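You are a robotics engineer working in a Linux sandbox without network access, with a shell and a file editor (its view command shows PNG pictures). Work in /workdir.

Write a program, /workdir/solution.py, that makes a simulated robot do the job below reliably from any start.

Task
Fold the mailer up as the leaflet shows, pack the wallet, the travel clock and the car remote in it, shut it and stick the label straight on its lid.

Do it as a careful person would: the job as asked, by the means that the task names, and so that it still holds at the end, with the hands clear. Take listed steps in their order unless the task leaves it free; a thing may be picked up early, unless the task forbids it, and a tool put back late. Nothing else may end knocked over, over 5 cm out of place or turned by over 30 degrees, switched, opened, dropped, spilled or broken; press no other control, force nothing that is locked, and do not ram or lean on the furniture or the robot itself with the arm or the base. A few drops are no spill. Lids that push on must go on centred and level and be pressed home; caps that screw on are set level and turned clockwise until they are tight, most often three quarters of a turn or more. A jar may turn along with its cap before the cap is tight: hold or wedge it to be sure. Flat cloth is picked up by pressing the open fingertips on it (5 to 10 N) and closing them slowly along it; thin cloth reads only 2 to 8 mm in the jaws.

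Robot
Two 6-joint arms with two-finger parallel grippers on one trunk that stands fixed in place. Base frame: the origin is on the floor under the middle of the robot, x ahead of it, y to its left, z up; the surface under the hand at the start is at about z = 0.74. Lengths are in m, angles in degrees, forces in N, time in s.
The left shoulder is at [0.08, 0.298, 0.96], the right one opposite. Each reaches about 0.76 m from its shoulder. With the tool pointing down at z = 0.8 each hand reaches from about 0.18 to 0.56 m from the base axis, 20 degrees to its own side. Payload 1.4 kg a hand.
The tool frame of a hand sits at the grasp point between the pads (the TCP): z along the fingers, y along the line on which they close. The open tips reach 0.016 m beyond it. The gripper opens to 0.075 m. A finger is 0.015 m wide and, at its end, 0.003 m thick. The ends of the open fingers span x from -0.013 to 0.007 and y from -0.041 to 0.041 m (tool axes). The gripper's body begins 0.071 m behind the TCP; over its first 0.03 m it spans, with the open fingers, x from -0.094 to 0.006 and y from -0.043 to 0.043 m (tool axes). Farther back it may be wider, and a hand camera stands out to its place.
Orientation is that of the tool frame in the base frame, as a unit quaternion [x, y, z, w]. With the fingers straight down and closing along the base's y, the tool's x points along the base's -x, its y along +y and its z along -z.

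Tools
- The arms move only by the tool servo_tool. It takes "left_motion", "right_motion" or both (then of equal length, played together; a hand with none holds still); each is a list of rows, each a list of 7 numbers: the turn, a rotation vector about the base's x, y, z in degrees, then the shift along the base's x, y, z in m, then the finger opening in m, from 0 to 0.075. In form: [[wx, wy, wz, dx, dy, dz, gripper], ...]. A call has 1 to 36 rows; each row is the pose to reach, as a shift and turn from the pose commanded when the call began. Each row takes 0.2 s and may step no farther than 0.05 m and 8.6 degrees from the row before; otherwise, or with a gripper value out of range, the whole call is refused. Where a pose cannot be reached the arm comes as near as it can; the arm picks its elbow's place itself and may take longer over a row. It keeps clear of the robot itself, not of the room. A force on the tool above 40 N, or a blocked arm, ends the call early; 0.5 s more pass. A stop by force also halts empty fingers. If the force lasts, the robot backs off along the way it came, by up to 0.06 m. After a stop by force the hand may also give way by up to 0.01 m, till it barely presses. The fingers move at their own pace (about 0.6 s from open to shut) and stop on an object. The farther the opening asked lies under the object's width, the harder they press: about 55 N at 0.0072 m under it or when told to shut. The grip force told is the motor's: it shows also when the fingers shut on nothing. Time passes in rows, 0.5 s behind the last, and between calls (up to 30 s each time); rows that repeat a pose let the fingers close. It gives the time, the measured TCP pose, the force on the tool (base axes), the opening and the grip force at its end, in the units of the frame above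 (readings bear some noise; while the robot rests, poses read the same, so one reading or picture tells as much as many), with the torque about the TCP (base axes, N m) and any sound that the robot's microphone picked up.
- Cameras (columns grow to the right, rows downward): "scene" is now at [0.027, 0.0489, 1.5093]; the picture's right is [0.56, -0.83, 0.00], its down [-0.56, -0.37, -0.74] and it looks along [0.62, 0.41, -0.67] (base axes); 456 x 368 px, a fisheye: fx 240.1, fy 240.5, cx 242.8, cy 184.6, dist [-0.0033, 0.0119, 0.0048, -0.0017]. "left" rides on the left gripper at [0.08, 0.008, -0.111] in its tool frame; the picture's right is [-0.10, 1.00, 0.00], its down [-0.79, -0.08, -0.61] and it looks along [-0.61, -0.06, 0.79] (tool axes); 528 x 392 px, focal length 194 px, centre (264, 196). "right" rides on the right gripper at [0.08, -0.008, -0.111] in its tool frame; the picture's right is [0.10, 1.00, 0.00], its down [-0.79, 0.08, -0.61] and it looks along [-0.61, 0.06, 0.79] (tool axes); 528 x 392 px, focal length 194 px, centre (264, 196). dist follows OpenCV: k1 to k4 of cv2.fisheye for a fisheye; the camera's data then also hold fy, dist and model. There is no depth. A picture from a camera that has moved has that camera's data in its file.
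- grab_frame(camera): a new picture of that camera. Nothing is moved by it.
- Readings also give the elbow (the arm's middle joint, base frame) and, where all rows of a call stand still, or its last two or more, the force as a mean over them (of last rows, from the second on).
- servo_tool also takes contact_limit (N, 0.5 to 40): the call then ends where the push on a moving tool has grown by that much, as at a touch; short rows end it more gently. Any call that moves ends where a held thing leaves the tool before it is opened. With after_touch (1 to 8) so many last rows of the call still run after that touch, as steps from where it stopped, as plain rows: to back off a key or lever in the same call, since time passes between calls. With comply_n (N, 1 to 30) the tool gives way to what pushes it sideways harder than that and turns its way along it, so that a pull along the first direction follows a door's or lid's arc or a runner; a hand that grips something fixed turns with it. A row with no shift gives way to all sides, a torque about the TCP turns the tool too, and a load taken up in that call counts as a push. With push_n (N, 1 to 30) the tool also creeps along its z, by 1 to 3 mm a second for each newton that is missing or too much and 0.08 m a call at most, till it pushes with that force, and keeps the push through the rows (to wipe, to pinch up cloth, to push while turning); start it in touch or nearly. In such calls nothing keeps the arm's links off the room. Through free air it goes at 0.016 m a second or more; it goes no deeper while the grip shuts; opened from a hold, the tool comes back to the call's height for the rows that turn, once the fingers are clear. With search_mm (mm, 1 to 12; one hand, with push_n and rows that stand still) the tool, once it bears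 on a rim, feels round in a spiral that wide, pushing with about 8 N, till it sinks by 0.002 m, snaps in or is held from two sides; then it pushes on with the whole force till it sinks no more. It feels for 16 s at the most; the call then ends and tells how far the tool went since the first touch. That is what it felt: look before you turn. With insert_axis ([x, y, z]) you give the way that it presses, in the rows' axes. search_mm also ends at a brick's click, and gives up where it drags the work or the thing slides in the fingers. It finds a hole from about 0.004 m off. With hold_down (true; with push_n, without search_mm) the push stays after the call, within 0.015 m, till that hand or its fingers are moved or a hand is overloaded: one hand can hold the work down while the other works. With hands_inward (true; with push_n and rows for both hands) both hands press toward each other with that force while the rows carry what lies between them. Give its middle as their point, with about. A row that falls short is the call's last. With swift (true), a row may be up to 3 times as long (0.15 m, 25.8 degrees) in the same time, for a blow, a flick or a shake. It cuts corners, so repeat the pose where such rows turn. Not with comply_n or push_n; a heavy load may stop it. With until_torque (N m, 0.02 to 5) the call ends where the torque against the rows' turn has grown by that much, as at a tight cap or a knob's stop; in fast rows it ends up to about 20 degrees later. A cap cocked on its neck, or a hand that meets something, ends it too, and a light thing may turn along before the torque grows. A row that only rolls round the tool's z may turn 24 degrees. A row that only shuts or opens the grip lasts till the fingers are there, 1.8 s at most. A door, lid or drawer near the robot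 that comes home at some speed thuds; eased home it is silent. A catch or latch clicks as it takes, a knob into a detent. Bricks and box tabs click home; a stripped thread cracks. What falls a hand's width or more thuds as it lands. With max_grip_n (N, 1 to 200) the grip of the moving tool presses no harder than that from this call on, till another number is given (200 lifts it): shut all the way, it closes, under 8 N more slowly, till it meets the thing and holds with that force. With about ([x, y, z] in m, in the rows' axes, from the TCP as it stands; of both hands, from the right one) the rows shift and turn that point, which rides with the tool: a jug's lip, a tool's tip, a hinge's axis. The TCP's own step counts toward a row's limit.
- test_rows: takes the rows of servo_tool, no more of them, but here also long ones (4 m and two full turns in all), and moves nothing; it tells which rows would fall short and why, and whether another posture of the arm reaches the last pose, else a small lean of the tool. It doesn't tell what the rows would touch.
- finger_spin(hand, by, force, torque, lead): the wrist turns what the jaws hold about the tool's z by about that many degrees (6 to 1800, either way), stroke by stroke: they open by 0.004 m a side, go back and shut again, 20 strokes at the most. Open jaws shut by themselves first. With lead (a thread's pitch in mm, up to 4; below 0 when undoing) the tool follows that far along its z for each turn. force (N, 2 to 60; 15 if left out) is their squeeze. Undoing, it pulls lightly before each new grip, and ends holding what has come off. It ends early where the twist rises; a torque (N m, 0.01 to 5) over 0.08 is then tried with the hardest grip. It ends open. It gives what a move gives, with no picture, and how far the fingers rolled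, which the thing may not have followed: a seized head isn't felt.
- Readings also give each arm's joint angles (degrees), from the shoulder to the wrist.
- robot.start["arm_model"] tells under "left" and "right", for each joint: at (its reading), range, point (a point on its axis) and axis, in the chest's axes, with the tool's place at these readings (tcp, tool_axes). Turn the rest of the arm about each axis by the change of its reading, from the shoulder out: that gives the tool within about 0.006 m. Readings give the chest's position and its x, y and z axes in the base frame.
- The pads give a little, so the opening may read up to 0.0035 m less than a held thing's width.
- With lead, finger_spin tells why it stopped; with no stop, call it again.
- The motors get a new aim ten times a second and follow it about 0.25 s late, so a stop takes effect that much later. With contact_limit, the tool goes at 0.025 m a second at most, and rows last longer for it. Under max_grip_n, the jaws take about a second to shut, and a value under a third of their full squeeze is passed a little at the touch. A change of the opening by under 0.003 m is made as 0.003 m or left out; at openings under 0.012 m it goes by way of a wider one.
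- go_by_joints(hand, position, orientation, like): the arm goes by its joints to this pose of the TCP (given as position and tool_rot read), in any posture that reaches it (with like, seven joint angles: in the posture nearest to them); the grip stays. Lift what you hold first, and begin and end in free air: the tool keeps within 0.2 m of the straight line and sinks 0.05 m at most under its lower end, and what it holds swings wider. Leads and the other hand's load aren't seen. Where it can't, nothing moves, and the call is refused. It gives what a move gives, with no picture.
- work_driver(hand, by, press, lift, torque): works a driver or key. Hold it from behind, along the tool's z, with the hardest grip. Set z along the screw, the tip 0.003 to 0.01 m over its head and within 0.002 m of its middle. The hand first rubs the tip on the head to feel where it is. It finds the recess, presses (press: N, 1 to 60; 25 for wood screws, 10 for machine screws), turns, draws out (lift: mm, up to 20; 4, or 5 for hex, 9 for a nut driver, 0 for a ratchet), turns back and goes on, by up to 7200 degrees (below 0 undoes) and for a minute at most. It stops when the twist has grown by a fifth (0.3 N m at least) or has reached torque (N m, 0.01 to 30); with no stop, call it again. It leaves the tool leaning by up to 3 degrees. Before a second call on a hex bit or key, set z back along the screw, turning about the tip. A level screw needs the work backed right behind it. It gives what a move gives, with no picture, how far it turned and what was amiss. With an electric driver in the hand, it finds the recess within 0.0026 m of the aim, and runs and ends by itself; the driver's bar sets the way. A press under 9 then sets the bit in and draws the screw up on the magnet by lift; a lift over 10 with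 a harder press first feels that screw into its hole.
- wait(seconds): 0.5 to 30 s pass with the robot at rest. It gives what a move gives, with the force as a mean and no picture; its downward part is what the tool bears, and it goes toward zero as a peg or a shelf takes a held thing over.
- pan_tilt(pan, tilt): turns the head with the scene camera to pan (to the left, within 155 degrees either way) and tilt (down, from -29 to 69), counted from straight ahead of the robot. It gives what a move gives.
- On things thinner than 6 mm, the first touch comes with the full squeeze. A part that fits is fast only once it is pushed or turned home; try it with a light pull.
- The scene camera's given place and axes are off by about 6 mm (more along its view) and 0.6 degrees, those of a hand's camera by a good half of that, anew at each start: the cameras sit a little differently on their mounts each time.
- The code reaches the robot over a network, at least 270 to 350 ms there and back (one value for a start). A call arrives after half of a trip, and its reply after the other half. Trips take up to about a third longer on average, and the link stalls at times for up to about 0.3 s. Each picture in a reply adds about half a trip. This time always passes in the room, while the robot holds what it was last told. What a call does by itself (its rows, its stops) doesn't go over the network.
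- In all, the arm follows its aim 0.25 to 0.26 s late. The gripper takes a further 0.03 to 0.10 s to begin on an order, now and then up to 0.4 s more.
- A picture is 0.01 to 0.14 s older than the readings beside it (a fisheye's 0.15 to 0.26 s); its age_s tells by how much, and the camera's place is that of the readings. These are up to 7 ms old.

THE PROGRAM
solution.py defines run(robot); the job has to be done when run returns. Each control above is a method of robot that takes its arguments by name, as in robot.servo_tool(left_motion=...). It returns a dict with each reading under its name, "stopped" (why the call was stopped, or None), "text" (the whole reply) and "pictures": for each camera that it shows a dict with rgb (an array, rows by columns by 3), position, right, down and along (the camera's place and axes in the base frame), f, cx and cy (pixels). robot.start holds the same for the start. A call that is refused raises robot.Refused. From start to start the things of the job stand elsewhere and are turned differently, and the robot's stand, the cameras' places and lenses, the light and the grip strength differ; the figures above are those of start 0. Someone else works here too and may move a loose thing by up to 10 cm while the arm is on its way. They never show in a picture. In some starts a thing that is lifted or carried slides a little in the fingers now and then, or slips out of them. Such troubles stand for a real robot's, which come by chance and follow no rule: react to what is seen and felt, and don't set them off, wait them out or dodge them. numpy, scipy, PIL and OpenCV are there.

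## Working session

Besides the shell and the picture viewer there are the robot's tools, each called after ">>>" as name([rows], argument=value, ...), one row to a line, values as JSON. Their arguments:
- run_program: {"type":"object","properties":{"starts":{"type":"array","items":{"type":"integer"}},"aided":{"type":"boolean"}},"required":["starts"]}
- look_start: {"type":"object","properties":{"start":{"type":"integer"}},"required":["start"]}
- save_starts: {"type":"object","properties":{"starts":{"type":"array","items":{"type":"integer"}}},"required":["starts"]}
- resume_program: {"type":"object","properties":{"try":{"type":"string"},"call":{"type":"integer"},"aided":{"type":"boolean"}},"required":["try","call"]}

Start 0 reads:
time_s: 0.0
left_position: [0.281, 0.2765, 0.9556]
left_tool_rot: [0.0, 1.0, -0.003, -0.001]
left_contact_force: [0.1, 0.6, 0.0]
left_ft_torque: [-0.03, 0.03, 0.0]
left_width: 0.075
left_gripper_force: 0.1
left_joint angles: [4.9, -1.0, 0.0, 111.1, 69.9, 89.7, 4.9]
left_elbow: [0.076, 0.299, 1.224]
right_position: [0.3056, -0.3813, 0.9519]
right_tool_rot: [0.0, 1.0, -0.005, -0.004]
right_contact_force: [0.1, -0.2, 0.0]
right_ft_torque: [-0.02, 0.01, 0.02]
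right_width: 0.075
right_gripper_force: 0.1
right_joint angles: [-15.3, 6.8, 0.0, 103.8, 69.6, 90.6, -15.3]
right_elbow: [0.1089, -0.3139, 1.2222]
chest position: [-0.0001, -0.0001, 0.96]
chest axes: [[1.0, -0.0002, 0.0], [0.0002, 1.0, 0.0], [0.0, 0.0, 1.0]]
head pan, tilt: [33.9, 42.1]
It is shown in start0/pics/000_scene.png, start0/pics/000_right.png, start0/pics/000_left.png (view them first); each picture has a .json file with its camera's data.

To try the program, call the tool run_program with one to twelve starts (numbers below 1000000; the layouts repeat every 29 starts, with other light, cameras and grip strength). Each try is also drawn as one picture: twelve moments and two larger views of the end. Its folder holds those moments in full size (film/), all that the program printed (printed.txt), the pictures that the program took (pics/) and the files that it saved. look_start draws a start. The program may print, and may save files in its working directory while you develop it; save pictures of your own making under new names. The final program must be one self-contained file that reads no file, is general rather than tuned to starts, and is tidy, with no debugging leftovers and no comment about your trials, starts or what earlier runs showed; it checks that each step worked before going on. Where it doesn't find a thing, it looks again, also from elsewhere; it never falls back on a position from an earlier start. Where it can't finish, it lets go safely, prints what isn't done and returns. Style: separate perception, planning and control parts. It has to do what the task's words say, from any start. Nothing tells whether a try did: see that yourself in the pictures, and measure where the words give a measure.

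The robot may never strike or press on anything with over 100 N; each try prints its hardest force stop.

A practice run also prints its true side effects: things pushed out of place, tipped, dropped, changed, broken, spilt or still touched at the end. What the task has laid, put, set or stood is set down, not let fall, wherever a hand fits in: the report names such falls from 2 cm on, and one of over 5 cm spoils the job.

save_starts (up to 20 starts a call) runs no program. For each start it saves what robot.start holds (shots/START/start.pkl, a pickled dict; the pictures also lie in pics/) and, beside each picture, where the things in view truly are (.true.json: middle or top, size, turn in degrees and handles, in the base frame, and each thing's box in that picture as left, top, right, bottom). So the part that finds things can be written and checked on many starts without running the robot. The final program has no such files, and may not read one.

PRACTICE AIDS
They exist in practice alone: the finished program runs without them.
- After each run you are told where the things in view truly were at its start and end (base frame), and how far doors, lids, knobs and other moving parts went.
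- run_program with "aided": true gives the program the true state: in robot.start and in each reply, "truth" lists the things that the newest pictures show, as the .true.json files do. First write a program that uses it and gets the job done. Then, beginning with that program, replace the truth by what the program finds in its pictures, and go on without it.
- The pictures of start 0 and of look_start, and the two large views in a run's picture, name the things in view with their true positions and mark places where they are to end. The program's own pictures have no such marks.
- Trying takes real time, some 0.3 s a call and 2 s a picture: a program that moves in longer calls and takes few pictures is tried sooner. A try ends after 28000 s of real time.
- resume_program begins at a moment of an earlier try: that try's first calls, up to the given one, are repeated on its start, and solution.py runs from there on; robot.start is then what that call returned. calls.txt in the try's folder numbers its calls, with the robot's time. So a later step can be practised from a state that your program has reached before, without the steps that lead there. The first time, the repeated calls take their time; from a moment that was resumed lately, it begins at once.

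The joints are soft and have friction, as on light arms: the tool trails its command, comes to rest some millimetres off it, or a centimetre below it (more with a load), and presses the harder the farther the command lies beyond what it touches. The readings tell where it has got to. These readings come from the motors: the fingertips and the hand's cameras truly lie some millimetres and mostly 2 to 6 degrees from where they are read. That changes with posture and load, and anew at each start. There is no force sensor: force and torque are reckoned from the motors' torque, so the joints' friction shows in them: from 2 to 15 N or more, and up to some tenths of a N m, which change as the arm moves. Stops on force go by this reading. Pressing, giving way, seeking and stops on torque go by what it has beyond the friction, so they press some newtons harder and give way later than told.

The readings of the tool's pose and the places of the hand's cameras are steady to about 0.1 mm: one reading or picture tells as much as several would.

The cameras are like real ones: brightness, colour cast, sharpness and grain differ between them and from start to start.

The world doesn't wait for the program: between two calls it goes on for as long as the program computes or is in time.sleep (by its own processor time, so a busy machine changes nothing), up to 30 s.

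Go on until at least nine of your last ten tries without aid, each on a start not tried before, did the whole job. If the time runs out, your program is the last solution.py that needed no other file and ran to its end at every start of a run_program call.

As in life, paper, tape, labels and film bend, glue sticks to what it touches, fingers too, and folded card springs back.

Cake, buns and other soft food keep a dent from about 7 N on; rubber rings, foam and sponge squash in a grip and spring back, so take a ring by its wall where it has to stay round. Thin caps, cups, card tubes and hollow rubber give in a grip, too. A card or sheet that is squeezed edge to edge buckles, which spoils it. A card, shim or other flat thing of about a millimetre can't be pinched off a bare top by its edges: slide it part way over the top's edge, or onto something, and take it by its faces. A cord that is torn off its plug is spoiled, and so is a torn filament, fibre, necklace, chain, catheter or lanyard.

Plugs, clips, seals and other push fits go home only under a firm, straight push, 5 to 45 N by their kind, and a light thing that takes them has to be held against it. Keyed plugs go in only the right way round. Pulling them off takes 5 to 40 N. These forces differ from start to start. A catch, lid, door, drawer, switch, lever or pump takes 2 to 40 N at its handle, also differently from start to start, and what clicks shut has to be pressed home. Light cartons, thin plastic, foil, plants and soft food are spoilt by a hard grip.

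```bash
cd /workdir; ls -laR . | head -50; cat start0/pics/*.json; nproc; free -g; python3 -c "import numpy, scipy, cv2, PIL; print(numpy.__version__, scipy.__version__, cv2.__version__, PIL.__version__)"; python3 --version
```

```text
.:
total 16
drwxr-xr-x  4 agent agent 4096 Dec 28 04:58 .
drwxr-xr-x 22 root  root  4096 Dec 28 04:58 ..
drwxr-xr-x  2 agent agent 4096 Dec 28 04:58 pics
drwxr-xr-x  3 agent agent 4096 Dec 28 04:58 start0

./pics:
total 8
drwxr-xr-x 2 agent agent 4096 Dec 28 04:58 .
drwxr-xr-x 4 agent agent 4096 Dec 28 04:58 ..

./start0:
total 12
drwxr-xr-x 3 agent agent 4096 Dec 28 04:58 .
drwxr-xr-x 4 agent agent 4096 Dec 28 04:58 ..
drwxr-xr-x 2 agent agent 4096 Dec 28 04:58 pics

./start0/pics:
total 812
drwxr-xr-x 2 agent agent   4096 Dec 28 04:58 .
drwxr-xr-x 3 agent agent   4096 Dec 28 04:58 ..
-rw-r--r-- 1 agent agent    198 Jan  1  1970 000_left.json
-rw-r--r-- 1 agent agent 275453 Jan  1  1970 000_left.png
-rw-r--r-- 1 agent agent    200 Jan  1  1970 000_right.json
-rw-r--r-- 1 agent agent 291884 Jan  1  1970 000_right.png
-rw-r--r-- 1 agent agent    272 Jan  1  1970 000_scene.json
-rw-r--r-- 1 agent agent 236898 Jan  1  1970 000_scene.png
{"position": [0.2003, 0.2846, 1.0672], "right": [0.0966, 0.9953, -0.0063], "down": [0.7877, -0.0726, 0.6118], "along": [0.6085, -0.0641, -0.791], "f": 194.4, "cx": 264.0, "cy": 196.0, "age_s": 0.03}{"position": [0.2257, -0.3861, 1.0642], "right": [-0.0983, 0.9951, -0.0099], "down": [0.7908, 0.0841, 0.6063], "along": [0.6041, 0.0517, -0.7952], "f": 194.4, "cx": 264.0, "cy": 196.0, "age_s": 0.022}{"position": [0.027, 0.0489, 1.5093], "right": [0.557, -0.8305, 0.0], "down": [-0.5566, -0.3733, -0.7422], "along": [0.6164, 0.4134, -0.6702], "f": 240.1, "cx": 242.8, "cy": 184.6, "fy": 240.5, "dist": [-0.0033, 0.0119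, 0.0048, -0.0017], "model": "fisheye", "age_s": 0.23}2
               total        used        free      shared  buff/cache   available
Mem:               3           0           3           0           0           3
Swap:              0           0           0
2.3.5 1.16.1 4.12.0 12.3.0
Python 3.13.15
```

View /workdir/start0/pics/000_scene.png

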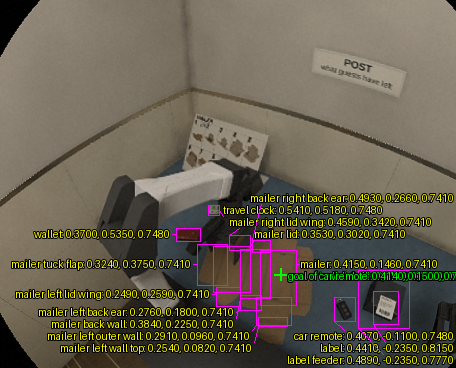

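View /workdir/start0/pics/000_right.png

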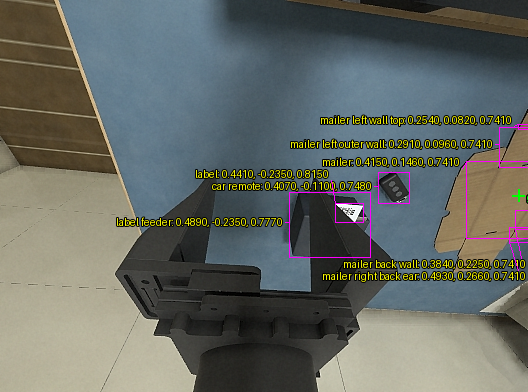

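View /workdir/start0/pics/000_left.png

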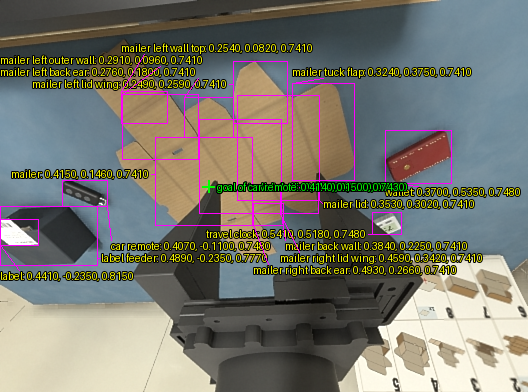

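>>> save_starts(starts=[0,1,2,3,4,5,6,7,8,9,10,11,12,13,14,15,16,17,18,19])

```text
shots/0: start.pkl, pics/000_scene.true.json, pics/000_right.true.json, pics/000_left.true.json
shots/1: start.pkl, pics/000_scene.true.json, pics/000_right.true.json, pics/000_left.true.json
shots/2: start.pkl, pics/000_scene.true.json, pics/000_right.true.json, pics/000_left.true.json
shots/3: start.pkl, pics/000_scene.true.json, pics/000_right.true.json, pics/000_left.true.json
shots/4: start.pkl, pics/000_scene.true.json, pics/000_right.true.json, pics/000_left.true.json
shots/5: start.pkl, pics/000_scene.true.json, pics/000_right.true.json, pics/000_left.true.json
shots/6: start.pkl, pics/000_scene.true.json, pics/000_right.true.json, pics/000_left.true.json
shots/7: start.pkl, pics/000_scene.true.json, pics/000_right.true.json, pics/000_left.true.json
shots/8: start.pkl, pics/000_scene.true.json, pics/000_right.true.json, pics/000_left.true.json
shots/9: start.pkl, pics/000_scene.true.json, pics/000_right.true.json, pics/000_left.true.json
shots/10: start.pkl, pics/000_scene.true.json, pics/000_right.true.json, pics/000_left.true.json
shots/11: start.pkl, pics/000_scene.true.json, pics/000_right.true.json, pics/000_left.true.json
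shots/12: start.pkl, pics/000_scene.true.json, pics/000_right.true.json, pics/000_left.true.json
shots/13: start.pkl, pics/000_scene.true.json, pics/000_right.true.json, pics/000_left.true.json
shots/14: start.pkl, pics/000_scene.true.json, pics/000_right.true.json, pics/000_left.true.json
shots/15: start.pkl, pics/000_scene.true.json, pics/000_right.true.json, pics/000_left.true.json
shots/16: start.pkl, pics/000_scene.true.json, pics/000_right.true.json, pics/000_left.true.json
shots/17: start.pkl, pics/000_scene.true.json, pics/000_right.true.json, pics/000_left.true.json
shots/18: start.pkl, pics/000_scene.true.json, pics/000_right.true.json, pics/000_left.true.json
shots/19: start.pkl, pics/000_scene.true.json, pics/000_right.true.json, pics/000_left.true.json
```

>>> save_starts(starts=[20,21,22,23,24,25,26,27,28])

```text
shots/20: start.pkl, pics/000_scene.true.json, pics/000_right.true.json, pics/000_left.true.json
shots/21: start.pkl, pics/000_scene.true.json, pics/000_right.true.json, pics/000_left.true.json
shots/22: start.pkl, pics/000_scene.true.json, pics/000_right.true.json, pics/000_left.true.json
shots/23: start.pkl, pics/000_scene.true.json, pics/000_right.true.json, pics/000_left.true.json
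shots/24: start.pkl, pics/000_scene.true.json, pics/000_right.true.json, pics/000_left.true.json
shots/25: start.pkl, pics/000_scene.true.json, pics/000_right.true.json, pics/000_left.true.json
shots/26: start.pkl, pics/000_scene.true.json, pics/000_right.true.json, pics/000_left.true.json
shots/27: start.pkl, pics/000_scene.true.json, pics/000_right.true.json, pics/000_left.true.json
shots/28: start.pkl, pics/000_scene.true.json, pics/000_right.true.json, pics/000_left.true.json
```

```bash
cd /workdir; ls shots/0 shots/0/pics; for c in scene left right; do python3 -m json.tool --compact shots/0/pics/000_$c.true.json; echo; done; python3 -c "
import pickle
d=pickle.load(open('shots/0/start.pkl','rb'))
for k,v in d.items():
    if k=='pictures':
        for c,p in v.items(): print(c,{a:(b if a!='rgb' else b.shape) for a,b in p.items()})
    else: print(k,v)
"
```

```text
shots/0:
pics
start.pkl

shots/0/pics:
000_left.json
000_left.png
000_left.true.json
000_right.json
000_right.png
000_right.true.json
000_scene.json
000_scene.png
000_scene.true.json
{"time_s":0.0,"things":[{"name":"mailer","centre":[0.415,0.146,0.741],"size":[0.196,0.098,0.003],"yaw":22.0,"tilt":0,"foot_top_z":[0.74,0.743],"box":[260,250,296,305]},{"name":"wallet","centre":[0.37,0.535,0.748],"size":[0.092,0.056,0.016],"yaw":-57.0,"tilt":0,"foot_top_z":[0.74,0.756],"box":[176,228,200,241]},{"name":"mailer inside","top":[0.414,0.15,0.743],"size":[0.152,0.071],"yaw":22.0},{"name":"travel clock","centre":[0.541,0.518,0.748],"size":[0.072,0.05,0.016],"yaw":-55.0,"tilt":0,"foot_top_z":[0.74,0.756],"box":[208,205,219,215]},{"name":"car remote","centre":[0.407,-0.11,0.748],"size":[0.078,0.034,0.016],"yaw":50.0,"tilt":0,"foot_top_z":[0.74,0.756],"box":[334,297,355,321]},{"name":"label","centre":[0.441,-0.235,0.815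],"size":[0.062,0.07,0.0],"yaw":-90.0,"tilt":0,"foot_top_z":[0.815,0.816],"box":[373,291,398,324]},{"name":"mailer left lid wing","centre":[0.249,0.259,0.741],"handles":[[0.219,0.256,0.741]],"moves":"turns","axis":[-0.37,0.93,0.0],"pivot":[0.273,0.268,0.741],"now":0.0,"shut_open":[90.0,0.0],"box":[216,287,240,306]},{"name":"mailer lid","centre":[0.353,0.302,0.741],"moves":"turns","axis":[0.93,0.37,0.0],"pivot":[0.371,0.257,0.741],"now":-0.0,"shut_open":[90.0,0.0],"box":[213,246,250,292]},{"name":"mailer left back ear","centre":[0.276,0.18,0.741],"handles":[[0.263,0.171,0.741]],"moves":"turns","axis":[-0.37,0.93,0.0],"pivot":[0.295,0.19,0.741],"now":0.0,"shut_open":[90.0,0.0],"box":[240,295,261,310]},{"name":"mailer tuck flap","centre":[0.324,0.375,0.741],"handles":[[0.315,0.397,0.741]],"moves":"turns","axis":[0.93,0.37,0.0],"pivot":[0.336,0.345,0.741],"now":-0.0,"shut_open":[90.0,0.0],"box":[197,244,227,285]},{"name":"mailer back wall","centre":[0.384,0.225,0.741],"moves":"turns","axis":[0.93,0.37,0.0],"pivot":[0.397,0.191,0.741],"now":-0.0,"shut_open":[90.0,0.0],"box":[240,249,270,298]},{"name":"mailer left outer wall","centre":[0.291,0.096,0.741],"moves":"turns","axis":[-0.37,0.93,0.0],"pivot":[0.324,0.11,0.741],"now":-0.0,"shut_open":[90.0,0.0],"box":[256,297,291,325]},{"name":"mailer right lid wing","centre":[0.459,0.342,0.741],"handles":[[0.482,0.36,0.741]],"moves":"turns","axis":[0.37,-0.93,0.0],"pivot":[0.435,0.332,0.741],"now":0.0,"shut_open":[90.0,0.0],"box":[229,235,250,250]},{"name":"mailer left wall top","centre":[0.254,0.082,0.741],"moves":"turns","axis":[-0.37,0.93,0.0],"pivot":[0.258,0.083,0.741],"now":-0.0,"shut_open":[90.0,0.0],"box":[258,317,287,326]},{"name":"label feeder","centre":[0.489,-0.235,0.777],"size":[0.12,0.118,0.075],"yaw":-90.0,"tilt":0,"foot_top_z":[0.74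,0.815],"box":[358,270,409,328]},{"name":"mailer right back ear","centre":[0.493,0.266,0.741],"handles":[[0.508,0.268,0.741]],"moves":"turns","axis":[0.37,-0.93,0.0],"pivot":[0.472,0.26,0.741],"now":0.0,"shut_open":[90.0,0.0],"box":[252,240,270,252]}]}

{"time_s":0.0,"things":[{"name":"mailer","centre":[0.415,0.146,0.741],"size":[0.196,0.098,0.003],"yaw":22.0,"tilt":0,"foot_top_z":[0.74,0.743],"box":[155,137,252,225]},{"name":"wallet","centre":[0.37,0.535,0.748],"size":[0.092,0.056,0.016],"yaw":-57.0,"tilt":0,"foot_top_z":[0.74,0.756],"box":[385,130,451,183]},{"name":"mailer inside","top":[0.414,0.15,0.743],"size":[0.152,0.071],"yaw":22.0},{"name":"travel clock","centre":[0.541,0.518,0.748],"size":[0.072,0.05,0.016],"yaw":-55.0,"tilt":0,"foot_top_z":[0.74,0.756],"box":[372,212,401,234]},{"name":"car remote","centre":[0.407,-0.11,0.748],"size":[0.078,0.034,0.016],"yaw":50.0,"tilt":0,"foot_top_z":[0.74,0.756],"box":[62,180,107,206]},{"name":"label","centre":[0.441,-0.235,0.815],"size":[0.062,0.07,0.0],"yaw":-90.0,"tilt":0,"foot_top_z":[0.815,0.816],"box":[0,219,38,245]},{"name":"mailer left lid wing","centre":[0.249,0.259,0.741],"handles":[[0.219,0.256,0.741]],"moves":"turns","axis":[-0.37,0.93,0.0],"pivot":[0.273,0.268,0.741],"now":0.0,"shut_open":[90.0,0.0],"box":[233,61,287,123]},{"name":"mailer lid","centre":[0.353,0.302,0.741],"moves":"turns","axis":[0.93,0.37,0.0],"pivot":[0.371,0.257,0.741],"now":-0.0,"shut_open":[90.0,0.0],"box":[237,95,319,200]},{"name":"mailer left back ear","centre":[0.276,0.18,0.741],"handles":[[0.263,0.171,0.741]],"moves":"turns","axis":[-0.37,0.93,0.0],"pivot":[0.295,0.19,0.741],"now":0.0,"shut_open":[90.0,0.0],"box":[184,97,233,137]},{"name":"mailer tuck flap","centre":[0.324,0.375,0.741],"handles":[[0.315,0.397,0.741]],"moves":"turns","axis":[0.93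,0.37,0.0],"pivot":[0.336,0.345,0.741],"now":-0.0,"shut_open":[90.0,0.0],"box":[292,83,354,180]},{"name":"mailer back wall","centre":[0.384,0.225,0.741],"moves":"turns","axis":[0.93,0.37,0.0],"pivot":[0.397,0.191,0.741],"now":-0.0,"shut_open":[90.0,0.0],"box":[199,119,281,213]},{"name":"mailer left outer wall","centre":[0.291,0.096,0.741],"moves":"turns","axis":[-0.37,0.93,0.0],"pivot":[0.324,0.11,0.741],"now":-0.0,"shut_open":[90.0,0.0],"box":[122,94,198,159]},{"name":"mailer right lid wing","centre":[0.459,0.342,0.741],"handles":[[0.482,0.36,0.741]],"moves":"turns","axis":[0.37,-0.93,0.0],"pivot":[0.435,0.332,0.741],"now":0.0,"shut_open":[90.0,0.0],"box":[280,187,318,213]},{"name":"mailer left wall top","centre":[0.254,0.082,0.741],"moves":"turns","axis":[-0.37,0.93,0.0],"pivot":[0.258,0.083,0.741],"now":-0.0,"shut_open":[90.0,0.0],"box":[121,91,167,123]},{"name":"label feeder","centre":[0.489,-0.235,0.777],"size":[0.12,0.118,0.075],"yaw":-90.0,"tilt":0,"foot_top_z":[0.74,0.815],"box":[0,206,97,265]},{"name":"mailer right back ear","centre":[0.493,0.266,0.741],"handles":[[0.508,0.268,0.741]],"moves":"turns","axis":[0.37,-0.93,0.0],"pivot":[0.472,0.26,0.741],"now":0.0,"shut_open":[90.0,0.0],"box":[253,203,283,225]}]}

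{"time_s":0.0,"things":[{"name":"mailer","centre":[0.415,0.146,0.741],"size":[0.196,0.098,0.003],"yaw":22.0,"tilt":0,"foot_top_z":[0.74,0.743],"box":[466,161,528,238]},{"name":"wallet","centre":[0.37,0.535,0.748],"size":[0.092,0.056,0.016],"yaw":-57.0,"tilt":0,"foot_top_z":[0.74,0.756]},{"name":"mailer inside","top":[0.414,0.15,0.743],"size":[0.152,0.071],"yaw":22.0},{"name":"travel clock","centre":[0.541,0.518,0.748],"size":[0.072,0.05,0.016],"yaw":-55.0,"tilt":0,"foot_top_z":[0.74,0.756]},{"name":"car remote","centre":[0.407,-0.11,0.748],"size":[0.078,0.034,0.016],"yaw":50.0,"tilt":0,"foot_top_z":[0.74,0.756],"box":[378,172,409,203]},{"name":"label","centre":[0.441,-0.235,0.815],"size":[0.062,0.07,0.0],"yaw":-90.0,"tilt":0,"foot_top_z":[0.815,0.816],"box":[335,203,363,222]},{"name":"mailer left lid wing","centre":[0.249,0.259,0.741],"handles":[[0.219,0.256,0.741]],"moves":"turns","axis":[-0.37,0.93,0.0],"pivot":[0.273,0.268,0.741],"now":0.0,"shut_open":[90.0,0.0]},{"name":"mailer lid","centre":[0.353,0.302,0.741],"moves":"turns","axis":[0.93,0.37,0.0],"pivot":[0.371,0.257,0.741],"now":-0.0,"shut_open":[90.0,0.0]},{"name":"mailer left back ear","centre":[0.276,0.18,0.741],"handles":[[0.263,0.171,0.741]],"moves":"turns","axis":[-0.37,0.93,0.0],"pivot":[0.295,0.19,0.741],"now":0.0,"shut_open":[90.0,0.0]},{"name":"mailer tuck flap","centre":[0.324,0.375,0.741],"handles":[[0.315,0.397,0.741]],"moves":"turns","axis":[0.93,0.37,0.0],"pivot":[0.336,0.345,0.741],"now":-0.0,"shut_open":[90.0,0.0]},{"name":"mailer back wall","centre":[0.384,0.225,0.741],"moves":"turns","axis":[0.93,0.37,0.0],"pivot":[0.397,0.191,0.741],"now":-0.0,"shut_open":[90.0,0.0],"box":[515,210,528,229]},{"name":"mailer left outer wall","centre":[0.291,0.096,0.741],"moves":"turns","axis":[-0.37,0.93,0.0],"pivot":[0.324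,0.11,0.741],"now":-0.0,"shut_open":[90.0,0.0],"box":[499,127,528,167]},{"name":"mailer right lid wing","centre":[0.459,0.342,0.741],"handles":[[0.482,0.36,0.741]],"moves":"turns","axis":[0.37,-0.93,0.0],"pivot":[0.435,0.332,0.741],"now":0.0,"shut_open":[90.0,0.0]},{"name":"mailer left wall top","centre":[0.254,0.082,0.741],"moves":"turns","axis":[-0.37,0.93,0.0],"pivot":[0.258,0.083,0.741],"now":-0.0,"shut_open":[90.0,0.0],"box":[518,124,528,129]},{"name":"label feeder","centre":[0.489,-0.235,0.777],"size":[0.12,0.118,0.075],"yaw":-90.0,"tilt":0,"foot_top_z":[0.74,0.815],"box":[289,192,370,257]},{"name":"mailer right back ear","centre":[0.493,0.266,0.741],"handles":[[0.508,0.268,0.741]],"moves":"turns","axis":[0.37,-0.93,0.0],"pivot":[0.472,0.26,0.741],"now":0.0,"shut_open":[90.0,0.0],"box":[509,227,528,242]}]}

stopped None
text time_s: 0.0
left_position: [0.281, 0.2765, 0.9556]
left_tool_rot: [0.0, 1.0, -0.003, -0.001]
left_contact_force: [0.1, 0.6, 0.0]
left_ft_torque: [-0.03, 0.03, 0.0]
left_width: 0.075
left_gripper_force: 0.1
left_joint angles: [4.9, -1.0, 0.0, 111.1, 69.9, 89.7, 4.9]
left_elbow: [0.076, 0.299, 1.224]
right_position: [0.3056, -0.3813, 0.9519]
right_tool_rot: [0.0, 1.0, -0.005, -0.004]
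right_contact_force: [0.1, -0.2, 0.0]
right_ft_torque: [-0.02, 0.01, 0.02]
right_width: 0.075
right_gripper_force: 0.1
right_joint angles: [-15.3, 6.8, 0.0, 103.8, 69.6, 90.6, -15.3]
right_elbow: [0.1089, -0.3139, 1.2222]
chest position: [-0.0001, -0.0001, 0.96]
chest axes: [[1.0, -0.0002, 0.0], [0.0002, 1.0, 0.0], [0.0, 0.0, 1.0]]
head pan, tilt: [33.9, 42.1]
time_s 0.0
left_position [0.281, 0.2765, 0.9556]
left_tool_rot [0.0, 1.0, -0.003, -0.001]
left_contact_force [0.1, 0.6, 0.0]
left_ft_torque [-0.03, 0.03, 0.0]
left_width 0.075
left_gripper_force 0.1
left_joint angles [4.9, -1.0, 0.0, 111.1, 69.9, 89.7, 4.9]
left_elbow [0.076, 0.299, 1.224]
right_position [0.3056, -0.3813, 0.9519]
right_tool_rot [0.0, 1.0, -0.005, -0.004]
right_contact_force [0.1, -0.2, 0.0]
right_ft_torque [-0.02, 0.01, 0.02]
right_width 0.075
right_gripper_force 0.1
right_joint angles [-15.3, 6.8, 0.0, 103.8, 69.6, 90.6, -15.3]
right_elbow [0.1089, -0.3139, 1.2222]
chest position [-0.0001, -0.0001, 0.96]
chest axes [[1.0, -0.0002, 0.0], [0.0002, 1.0, 0.0], [0.0, 0.0, 1.0]]
head pan, tilt [33.9, 42.1]
scene {'position': array([0.027 , 0.0489, 1.5093]), 'right': array([ 0.557 , -0.8305,  0.    ]), 'down': array([-0.5566, -0.3733, -0.7422]), 'along': array([ 0.6164,  0.4134, -0.6702]), 'f': 240.1, 'cx': 242.8, 'cy': 184.6, 'fy': 240.5, 'dist': array([-0.0033,  0.0119,  0.0048, -0.0017]), 'model': 'fisheye', 'age_s': 0.23, 'rgb': (368, 456, 3)}
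right {'position': array([ 0.2257, -0.3861,  1.0642]), 'right': array([-0.0983,  0.9951, -0.0099]), 'down': array([0.7908, 0.0841, 0.6063]), 'along': array([ 0.6041,  0.0517, -0.7952]), 'f': 194.4, 'cx': 264.0, 'cy': 196.0, 'age_s': 0.022, 'rgb': (392, 528, 3)}
left {'position': array([0.2003, 0.2846, 1.0672]), 'right': array([ 0.0966,  0.9953, -0.0063]), 'down': array([ 0.7877, -0.0726,  0.6118]), 'along': array([ 0.6085, -0.0641, -0.791 ]), 'f': 194.4, 'cx': 264.0, 'cy': 196.0, 'age_s': 0.03, 'rgb': (392, 528, 3)}
arm_model {'left': {'at': [4.88, -0.97, 0.0, 111.14, 69.86, 89.69, 4.89], 'range': [[-148.0, 173.0], [-88.0, 118.0], [0.0, 0.0], [2.0, 175.0], [-88.0, 88.0], [2.0, 178.0], [-118.0, 118.0]], 'point': [[0.06, 0.3, -0.0409], [0.0799, 0.2983, 0.0], [0.0799, 0.2983, 0.0], [0.0754, 0.2987, 0.264], [0.3252, 0.2773, 0.2358], [0.3645, 0.274, 0.1618], [0.3251, 0.2772, 0.1265]], 'axis': [[0.0, 0.0, -1.0], [0.0851, 0.9964, 0.0], [0.0, 0.0, 0.0], [0.0851, 0.9964, 0.0], [0.0851, 0.9964, 0.0], [0.9964, -0.0851, -0.0004], [0.0009, 0.0053, 1.0]], 'slides': [False, False, False, False, False, False, False], 'tcp': [0.281, 0.2765, -0.0044], 'tool_axes': [[-1.0, -0.0002, 0.0009], [-0.0003, 1.0, -0.0053], [-0.0009, -0.0053, -1.0]]}, 'right': {'at': [-15.28, 6.82, 0.0, 103.83, 69.58, 90.63, -15.31], 'range': [[-148.0, 173.0], [-88.0, 118.0], [0.0, 0.0], [2.0, 175.0], [-88.0, 88.0], [2.0, 178.0], [-118.0, 118.0]], 'point': [[0.06, -0.3, -0.0409], [0.0793, -0.3052, 0.0], [0.0793, -0.3052, 0.0], [0.1096, -0.3135, 0.2621], [0.3511, -0.3795, 0.2319], [0.3889, -0.3899, 0.1577], [0.3506, -0.3798, 0.1226]], 'axis': [[0.0, 0.0, 1.0], [0.2636, 0.9646, 0.0], [0.0, 0.0, 0.0], [0.2636, 0.9646, 0.0], [0.2636, 0.9646, 0.0], [-0.9646, 0.2636, 0.0039], [-0.0067, -0.0096, -0.9999]], 'slides': [False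, False, False, False, False, False, False], 'tcp': [0.3057, -0.3811, -0.0081], 'tool_axes': [[-1.0, -0.0004, 0.0067], [-0.0005, 1.0, -0.0096], [-0.0067, -0.0096, -0.9999]]}}
```

```bash
cd /workdir; mkdir -p v; python3 -c "
from PIL import Image
for c in ['scene','left','right']:
    im=Image.open(f'shots/0/pics/000_{c}.png'); im.resize((im.width*3,im.height*3),Image.LANCZOS).save(f'v/s0_{c}.png')
"
```

```text
(no output)
```

View /workdir/v/s0_scene.png

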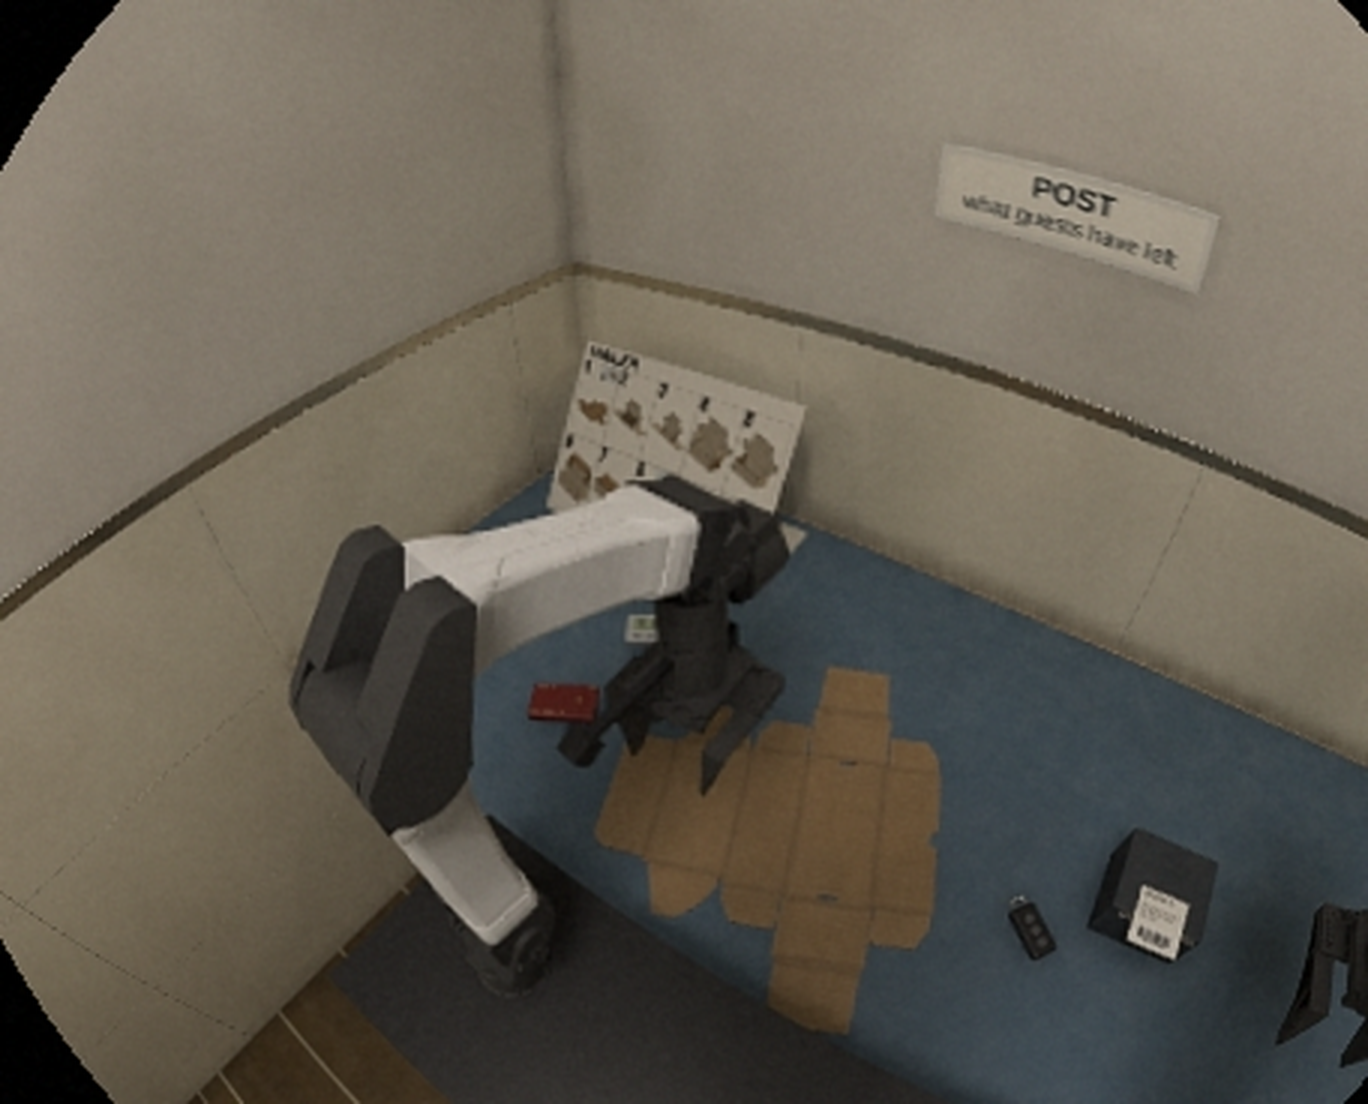

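View /workdir/v/s0_left.png

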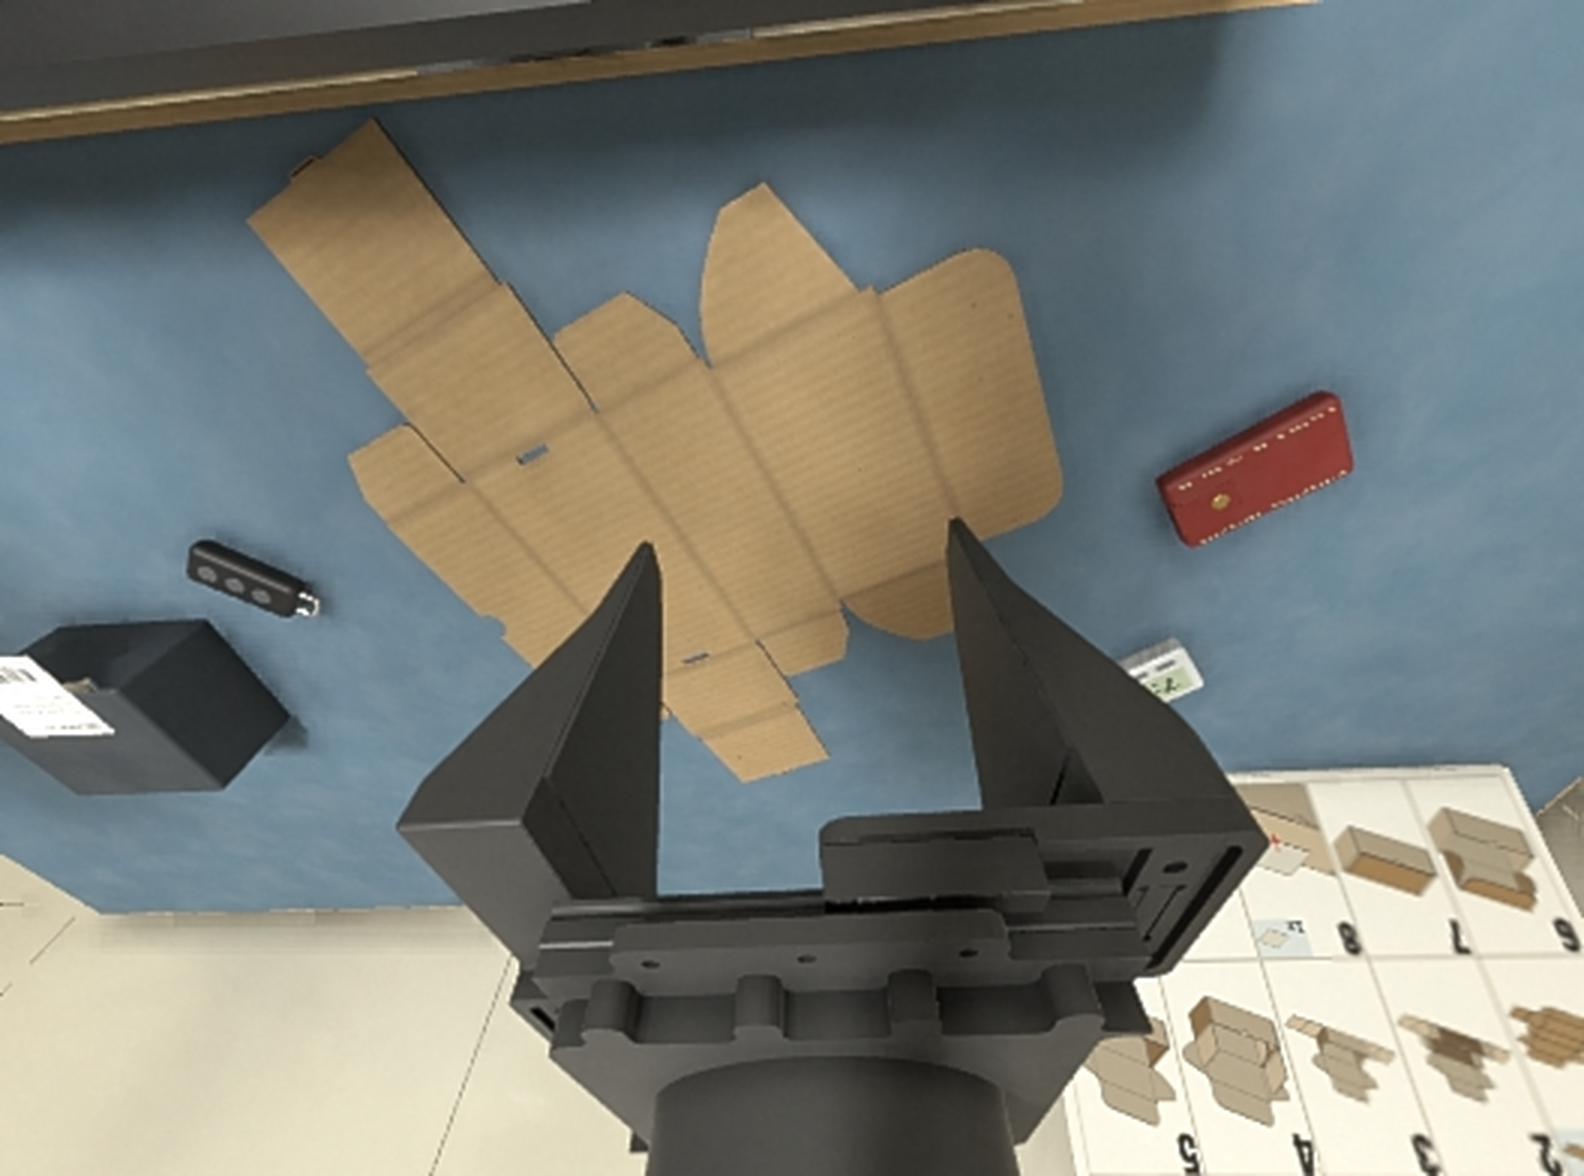

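```bash
cd /workdir; python3 -c "
import json
for s in range(29):
    T={}
    for c in ['scene','left','right']:
        for t in json.load(open(f'shots/{s}/pics/000_{c}.true.json'))['things']: T[t['name']]=t
    o=f'{s:2d} '
    for n in ['mailer','wallet','travel clock','car remote','label','label feeder']:
        t=T.get(n)
        o+= f'{n[:6]} '+(f\"{t['centre'][0]:.3f},{t['centre'][1]:.3f},{t['centre'][2]:.3f} {t['yaw']:.0f} {t['size'][0]*1000:.0f}x{t['size'][1]*1000:.0f}x{t['size'][2]*1000:.0f}|\" if t else 'none|')
    print(o)
    print('    ',[k for k in T if not k.startswith('mailer') and k not in ['wallet','travel clock','car remote','label','label feeder']], T.get('mailer inside',{}).get('size'), T.get('mailer lid',{}).get('centre'), len(T))
"
```

```text
 0 mailer 0.415,0.146,0.741 22 196x98x3|wallet 0.370,0.535,0.748 -57 92x56x16|travel 0.541,0.518,0.748 -55 72x50x16|car re 0.407,-0.110,0.748 50 78x34x16|label 0.441,-0.235,0.815 -90 62x70x0|label  0.489,-0.235,0.777 -90 120x118x75|
     [] [0.152, 0.071] [0.353, 0.302, 0.741] 16
 1 mailer 0.449,0.007,0.741 -132 196x98x3|wallet 0.358,0.340,0.748 89 92x56x16|travel 0.296,0.175,0.748 55 72x50x16|car re 0.411,-0.285,0.748 38 78x34x16|label 0.351,-0.435,0.815 -96 62x70x0|label  none|
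     [] [0.152, 0.071] None 16
 2 mailer 0.375,-0.074,0.741 -39 196x98x3|wallet 0.307,0.388,0.748 -1 92x56x16|travel 0.523,0.280,0.748 6 72x50x16|car re 0.256,-0.520,0.748 117 78x34x16|label 0.463,-0.438,0.815 -96 62x70x0|label  0.510,-0.442,0.777 -96 120x118x75|
     [] [0.152, 0.071] None 16
 3 mailer 0.445,-0.031,0.741 -96 196x98x3|wallet 0.261,0.142,0.748 173 92x56x16|travel 0.271,0.347,0.748 132 72x50x16|car re 0.360,-0.309,0.748 -38 78x34x16|label 0.325,-0.467,0.815 -105 62x70x0|label  0.371,-0.479,0.777 -105 120x118x75|
     [] [0.152, 0.071] None 16
 4 mailer 0.425,0.053,0.741 -88 196x98x3|wallet 0.523,0.448,0.748 -65 92x56x16|travel 0.354,0.417,0.748 59 72x50x16|car re 0.625,-0.164,0.748 -148 78x34x16|label 0.574,-0.280,0.815 -111 62x70x0|label  none|
     [] [0.152, 0.071] None 16
 5 mailer 0.322,0.004,0.741 -100 196x98x3|wallet 0.362,0.359,0.748 103 92x56x16|travel 0.497,0.348,0.748 -82 72x50x16|car re 0.568,-0.240,0.748 64 78x34x16|label 0.393,-0.440,0.815 -80 62x70x0|label  0.440,-0.432,0.777 -80 120x118x75|
     [] [0.152, 0.071] [0.487, -0.026, 0.741] 16
 6 mailer 0.422,0.165,0.741 79 196x98x3|wallet 0.366,0.442,0.748 -65 92x56x16|travel 0.527,0.546,0.748 0 72x50x16|car re 0.346,-0.231,0.748 -124 78x34x16|label 0.580,-0.202,0.815 -108 62x70x0|label  none|
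     [] [0.152, 0.071] None 16
 7 mailer 0.260,0.121,0.741 -111 196x98x3|wallet 0.243,0.495,0.748 13 92x56x16|travel 0.438,0.455,0.748 -3 72x50x16|car re 0.379,-0.253,0.748 9 78x34x16|label 0.514,-0.169,0.815 -53 62x70x0|label  none|
     [] [0.152, 0.071] [0.416, 0.06, 0.741] 16
 8 mailer 0.549,0.127,0.741 106 196x98x3|wallet 0.487,0.422,0.748 128 92x56x16|travel 0.615,0.419,0.748 -116 72x50x16|car re 0.494,-0.431,0.748 -71 78x34x16|label 0.647,-0.343,0.815 -76 62x70x0|label  none|
     [] [0.152, 0.071] [0.388, 0.079, 0.741] 16
 9 mailer 0.452,0.131,0.741 -113 196x98x3|wallet 0.486,0.510,0.748 -95 92x56x16|travel none|car re 0.482,-0.154,0.748 127 78x34x16|label 0.698,-0.304,0.815 -85 62x70x0|label  none|
     [] [0.152, 0.071] None 16
10 mailer 0.252,0.032,0.741 -95 196x98x3|wallet 0.545,0.191,0.748 -36 92x56x16|travel 0.417,0.305,0.748 70 72x50x16|car re 0.628,-0.186,0.748 124 78x34x16|label 0.423,-0.480,0.815 -55 62x70x0|label  0.462,-0.453,0.777 -55 120x118x75|
     [] [0.152, 0.071] [0.419, 0.018, 0.741] 16
11 mailer 0.388,0.004,0.741 -81 196x98x3|wallet 0.401,0.490,0.748 153 92x56x16|travel 0.325,0.330,0.748 50 72x50x16|car re 0.535,-0.195,0.748 34 78x34x16|label 0.376,-0.354,0.815 -106 62x70x0|label  0.422,-0.367,0.777 -106 120x118x75|
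     [] [0.152, 0.071] [0.553, 0.031, 0.741] 16
12 mailer 0.394,0.194,0.741 -98 196x98x3|wallet 0.461,0.493,0.748 -46 92x56x16|travel 0.608,0.614,0.748 142 72x50x16|car re 0.650,-0.072,0.748 -148 78x34x16|label 0.522,-0.246,0.815 -95 62x70x0|label  0.570,-0.251,0.777 -95 120x118x75|
     [] [0.152, 0.071] None 13
13 mailer 0.458,0.052,0.741 -88 196x98x3|wallet 0.491,0.461,0.748 -73 92x56x16|travel 0.695,0.400,0.748 -104 72x50x16|car re 0.733,-0.082,0.748 8 78x34x16|label 0.496,-0.341,0.815 -71 62x70x0|label  0.541,-0.326,0.777 -71 120x118x75|
     [] [0.152, 0.071] None 16
14 mailer 0.244,-0.047,0.741 -95 196x98x3|wallet 0.433,0.174,0.748 71 92x56x16|travel 0.518,0.319,0.748 -165 72x50x16|car re 0.400,-0.296,0.748 11 78x34x16|label 0.518,-0.360,0.815 -98 62x70x0|label  none|
     [] [0.152, 0.071] None 16
15 mailer 0.346,0.007,0.741 -93 196x98x3|wallet 0.241,0.212,0.748 -102 92x56x16|travel 0.315,0.443,0.748 -124 72x50x16|car re 0.220,-0.339,0.748 77 78x34x16|label 0.510,-0.266,0.815 -85 62x70x0|label  none|
     [] [0.152, 0.071] None 16
16 mailer 0.413,0.092,0.741 -86 196x98x3|wallet 0.632,0.443,0.748 55 92x56x16|travel 0.524,0.363,0.748 -49 72x50x16|car re 0.751,-0.089,0.748 118 78x34x16|label 0.551,-0.308,0.815 -91 62x70x0|label  none|
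     [] [0.152, 0.071] None 16
17 mailer 0.296,0.027,0.741 -88 196x98x3|wallet 0.482,0.279,0.748 39 92x56x16|travel 0.337,0.454,0.748 133 72x50x16|car re 0.379,-0.310,0.748 -167 78x34x16|label 0.537,-0.186,0.815 -105 62x70x0|label  none|
     [] [0.152, 0.071] None 16
18 mailer 0.213,0.166,0.741 -82 196x98x3|wallet 0.336,0.557,0.748 -147 92x56x16|travel 0.358,0.432,0.748 148 72x50x16|car re 0.237,-0.195,0.748 115 78x34x16|label 0.378,-0.280,0.815 -89 62x70x0|label  0.426,-0.280,0.777 -89 120x118x75|
     [] [0.152, 0.071] [0.379, 0.19, 0.741] 16
19 mailer 0.383,0.046,0.741 -81 196x98x3|wallet 0.546,0.337,0.748 -153 92x56x16|travel 0.509,0.454,0.748 123 72x50x16|car re 0.536,-0.138,0.748 -5 78x34x16|label 0.394,-0.334,0.815 -87 62x70x0|label  0.442,-0.331,0.777 -87 120x118x75|
     [] [0.152, 0.071] [0.549, 0.072, 0.741] 16
20 mailer 0.433,0.172,0.741 -84 196x98x3|wallet 0.554,0.394,0.748 -3 92x56x16|travel 0.628,0.580,0.748 -27 72x50x16|car re 0.375,-0.128,0.748 -120 78x34x16|label 0.564,-0.142,0.815 -106 62x70x0|label  none|
     [] [0.152, 0.071] None 16
21 mailer 0.467,0.098,0.741 -88 196x98x3|wallet 0.315,0.351,0.748 119 92x56x16|travel 0.507,0.482,0.748 170 72x50x16|car re 0.388,-0.239,0.748 50 78x34x16|label 0.574,-0.328,0.815 -94 62x70x0|label  none|
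     [] [0.152, 0.071] None 16
22 mailer 0.434,0.084,0.741 -119 196x98x3|wallet 0.286,0.390,0.748 62 92x56x16|travel 0.415,0.420,0.748 62 72x50x16|car re 0.271,-0.224,0.748 132 78x34x16|label 0.571,-0.322,0.815 -54 62x70x0|label  none|
     [] [0.152, 0.071] None 16
23 mailer 0.382,0.198,0.741 -90 196x98x3|wallet 0.332,0.569,0.748 2 92x56x16|travel 0.485,0.479,0.748 43 72x50x16|car re 0.245,-0.163,0.748 33 78x34x16|label 0.469,-0.274,0.815 -67 62x70x0|label  none|
     [] [0.152, 0.071] None 16
24 mailer 0.374,0.117,0.741 -120 196x98x3|wallet 0.507,0.495,0.748 130 92x56x16|travel 0.589,0.369,0.748 86 72x50x16|car re 0.569,-0.093,0.751 52 78x34x16|label 0.609,-0.213,0.815 -125 62x70x0|label  none|
     [] [0.152, 0.071] None 16
25 mailer 0.497,0.100,0.741 -3 196x98x3|wallet 0.357,0.412,0.748 67 92x56x16|travel 0.502,0.560,0.748 -80 72x50x16|car re 0.456,-0.109,0.748 41 78x34x16|label 0.455,-0.386,0.815 -92 62x70x0|label  0.503,-0.387,0.777 -92 120x118x75|
     [] [0.152, 0.071] [0.504, 0.268, 0.741] 16
26 mailer 0.457,0.090,0.741 -136 196x98x3|wallet 0.366,0.340,0.748 91 92x56x16|travel 0.459,0.412,0.748 -40 72x50x16|car re 0.384,-0.200,0.748 -41 78x34x16|label none|label  none|
     [] [0.152, 0.071] None 16
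27 mailer 0.389,0.134,0.741 -117 196x98x3|wallet 0.441,0.476,0.748 -125 92x56x16|travel 0.579,0.385,0.748 -90 72x50x16|car re 0.663,-0.064,0.748 -139 78x34x16|label 0.583,-0.244,0.815 -101 62x70x0|label  0.630,-0.253,0.777 -101 120x118x75|
     [] [0.152, 0.071] None 14
28 mailer 0.339,0.063,0.741 -127 196x98x3|wallet 0.560,0.194,0.748 -97 92x56x16|travel 0.407,0.375,0.748 45 72x50x16|car re 0.401,-0.260,0.748 -104 78x34x16|label 0.542,-0.422,0.815 -120 62x70x0|label  none|
     [] [0.152, 0.071] [0.473, -0.037, 0.741] 16
```

```bash
cd /workdir; python3 -c "
from PIL import Image, ImageDraw
for k in range(3):
    W=Image.new('RGB',(456*4,368*3))
    for i in range(12):
        s=k*12+i
        if s>28: break
        im=Image.open(f'shots/{s}/pics/000_scene.png').convert('RGB'); ImageDraw.Draw(im).text((60,10),str(s),fill=(255,255,0),font_size=24)
        W.paste(im,(456*(i%4),368*(i//4)))
    W.save(f'v/all{k}.png')
"
```

```text
(no output)
```

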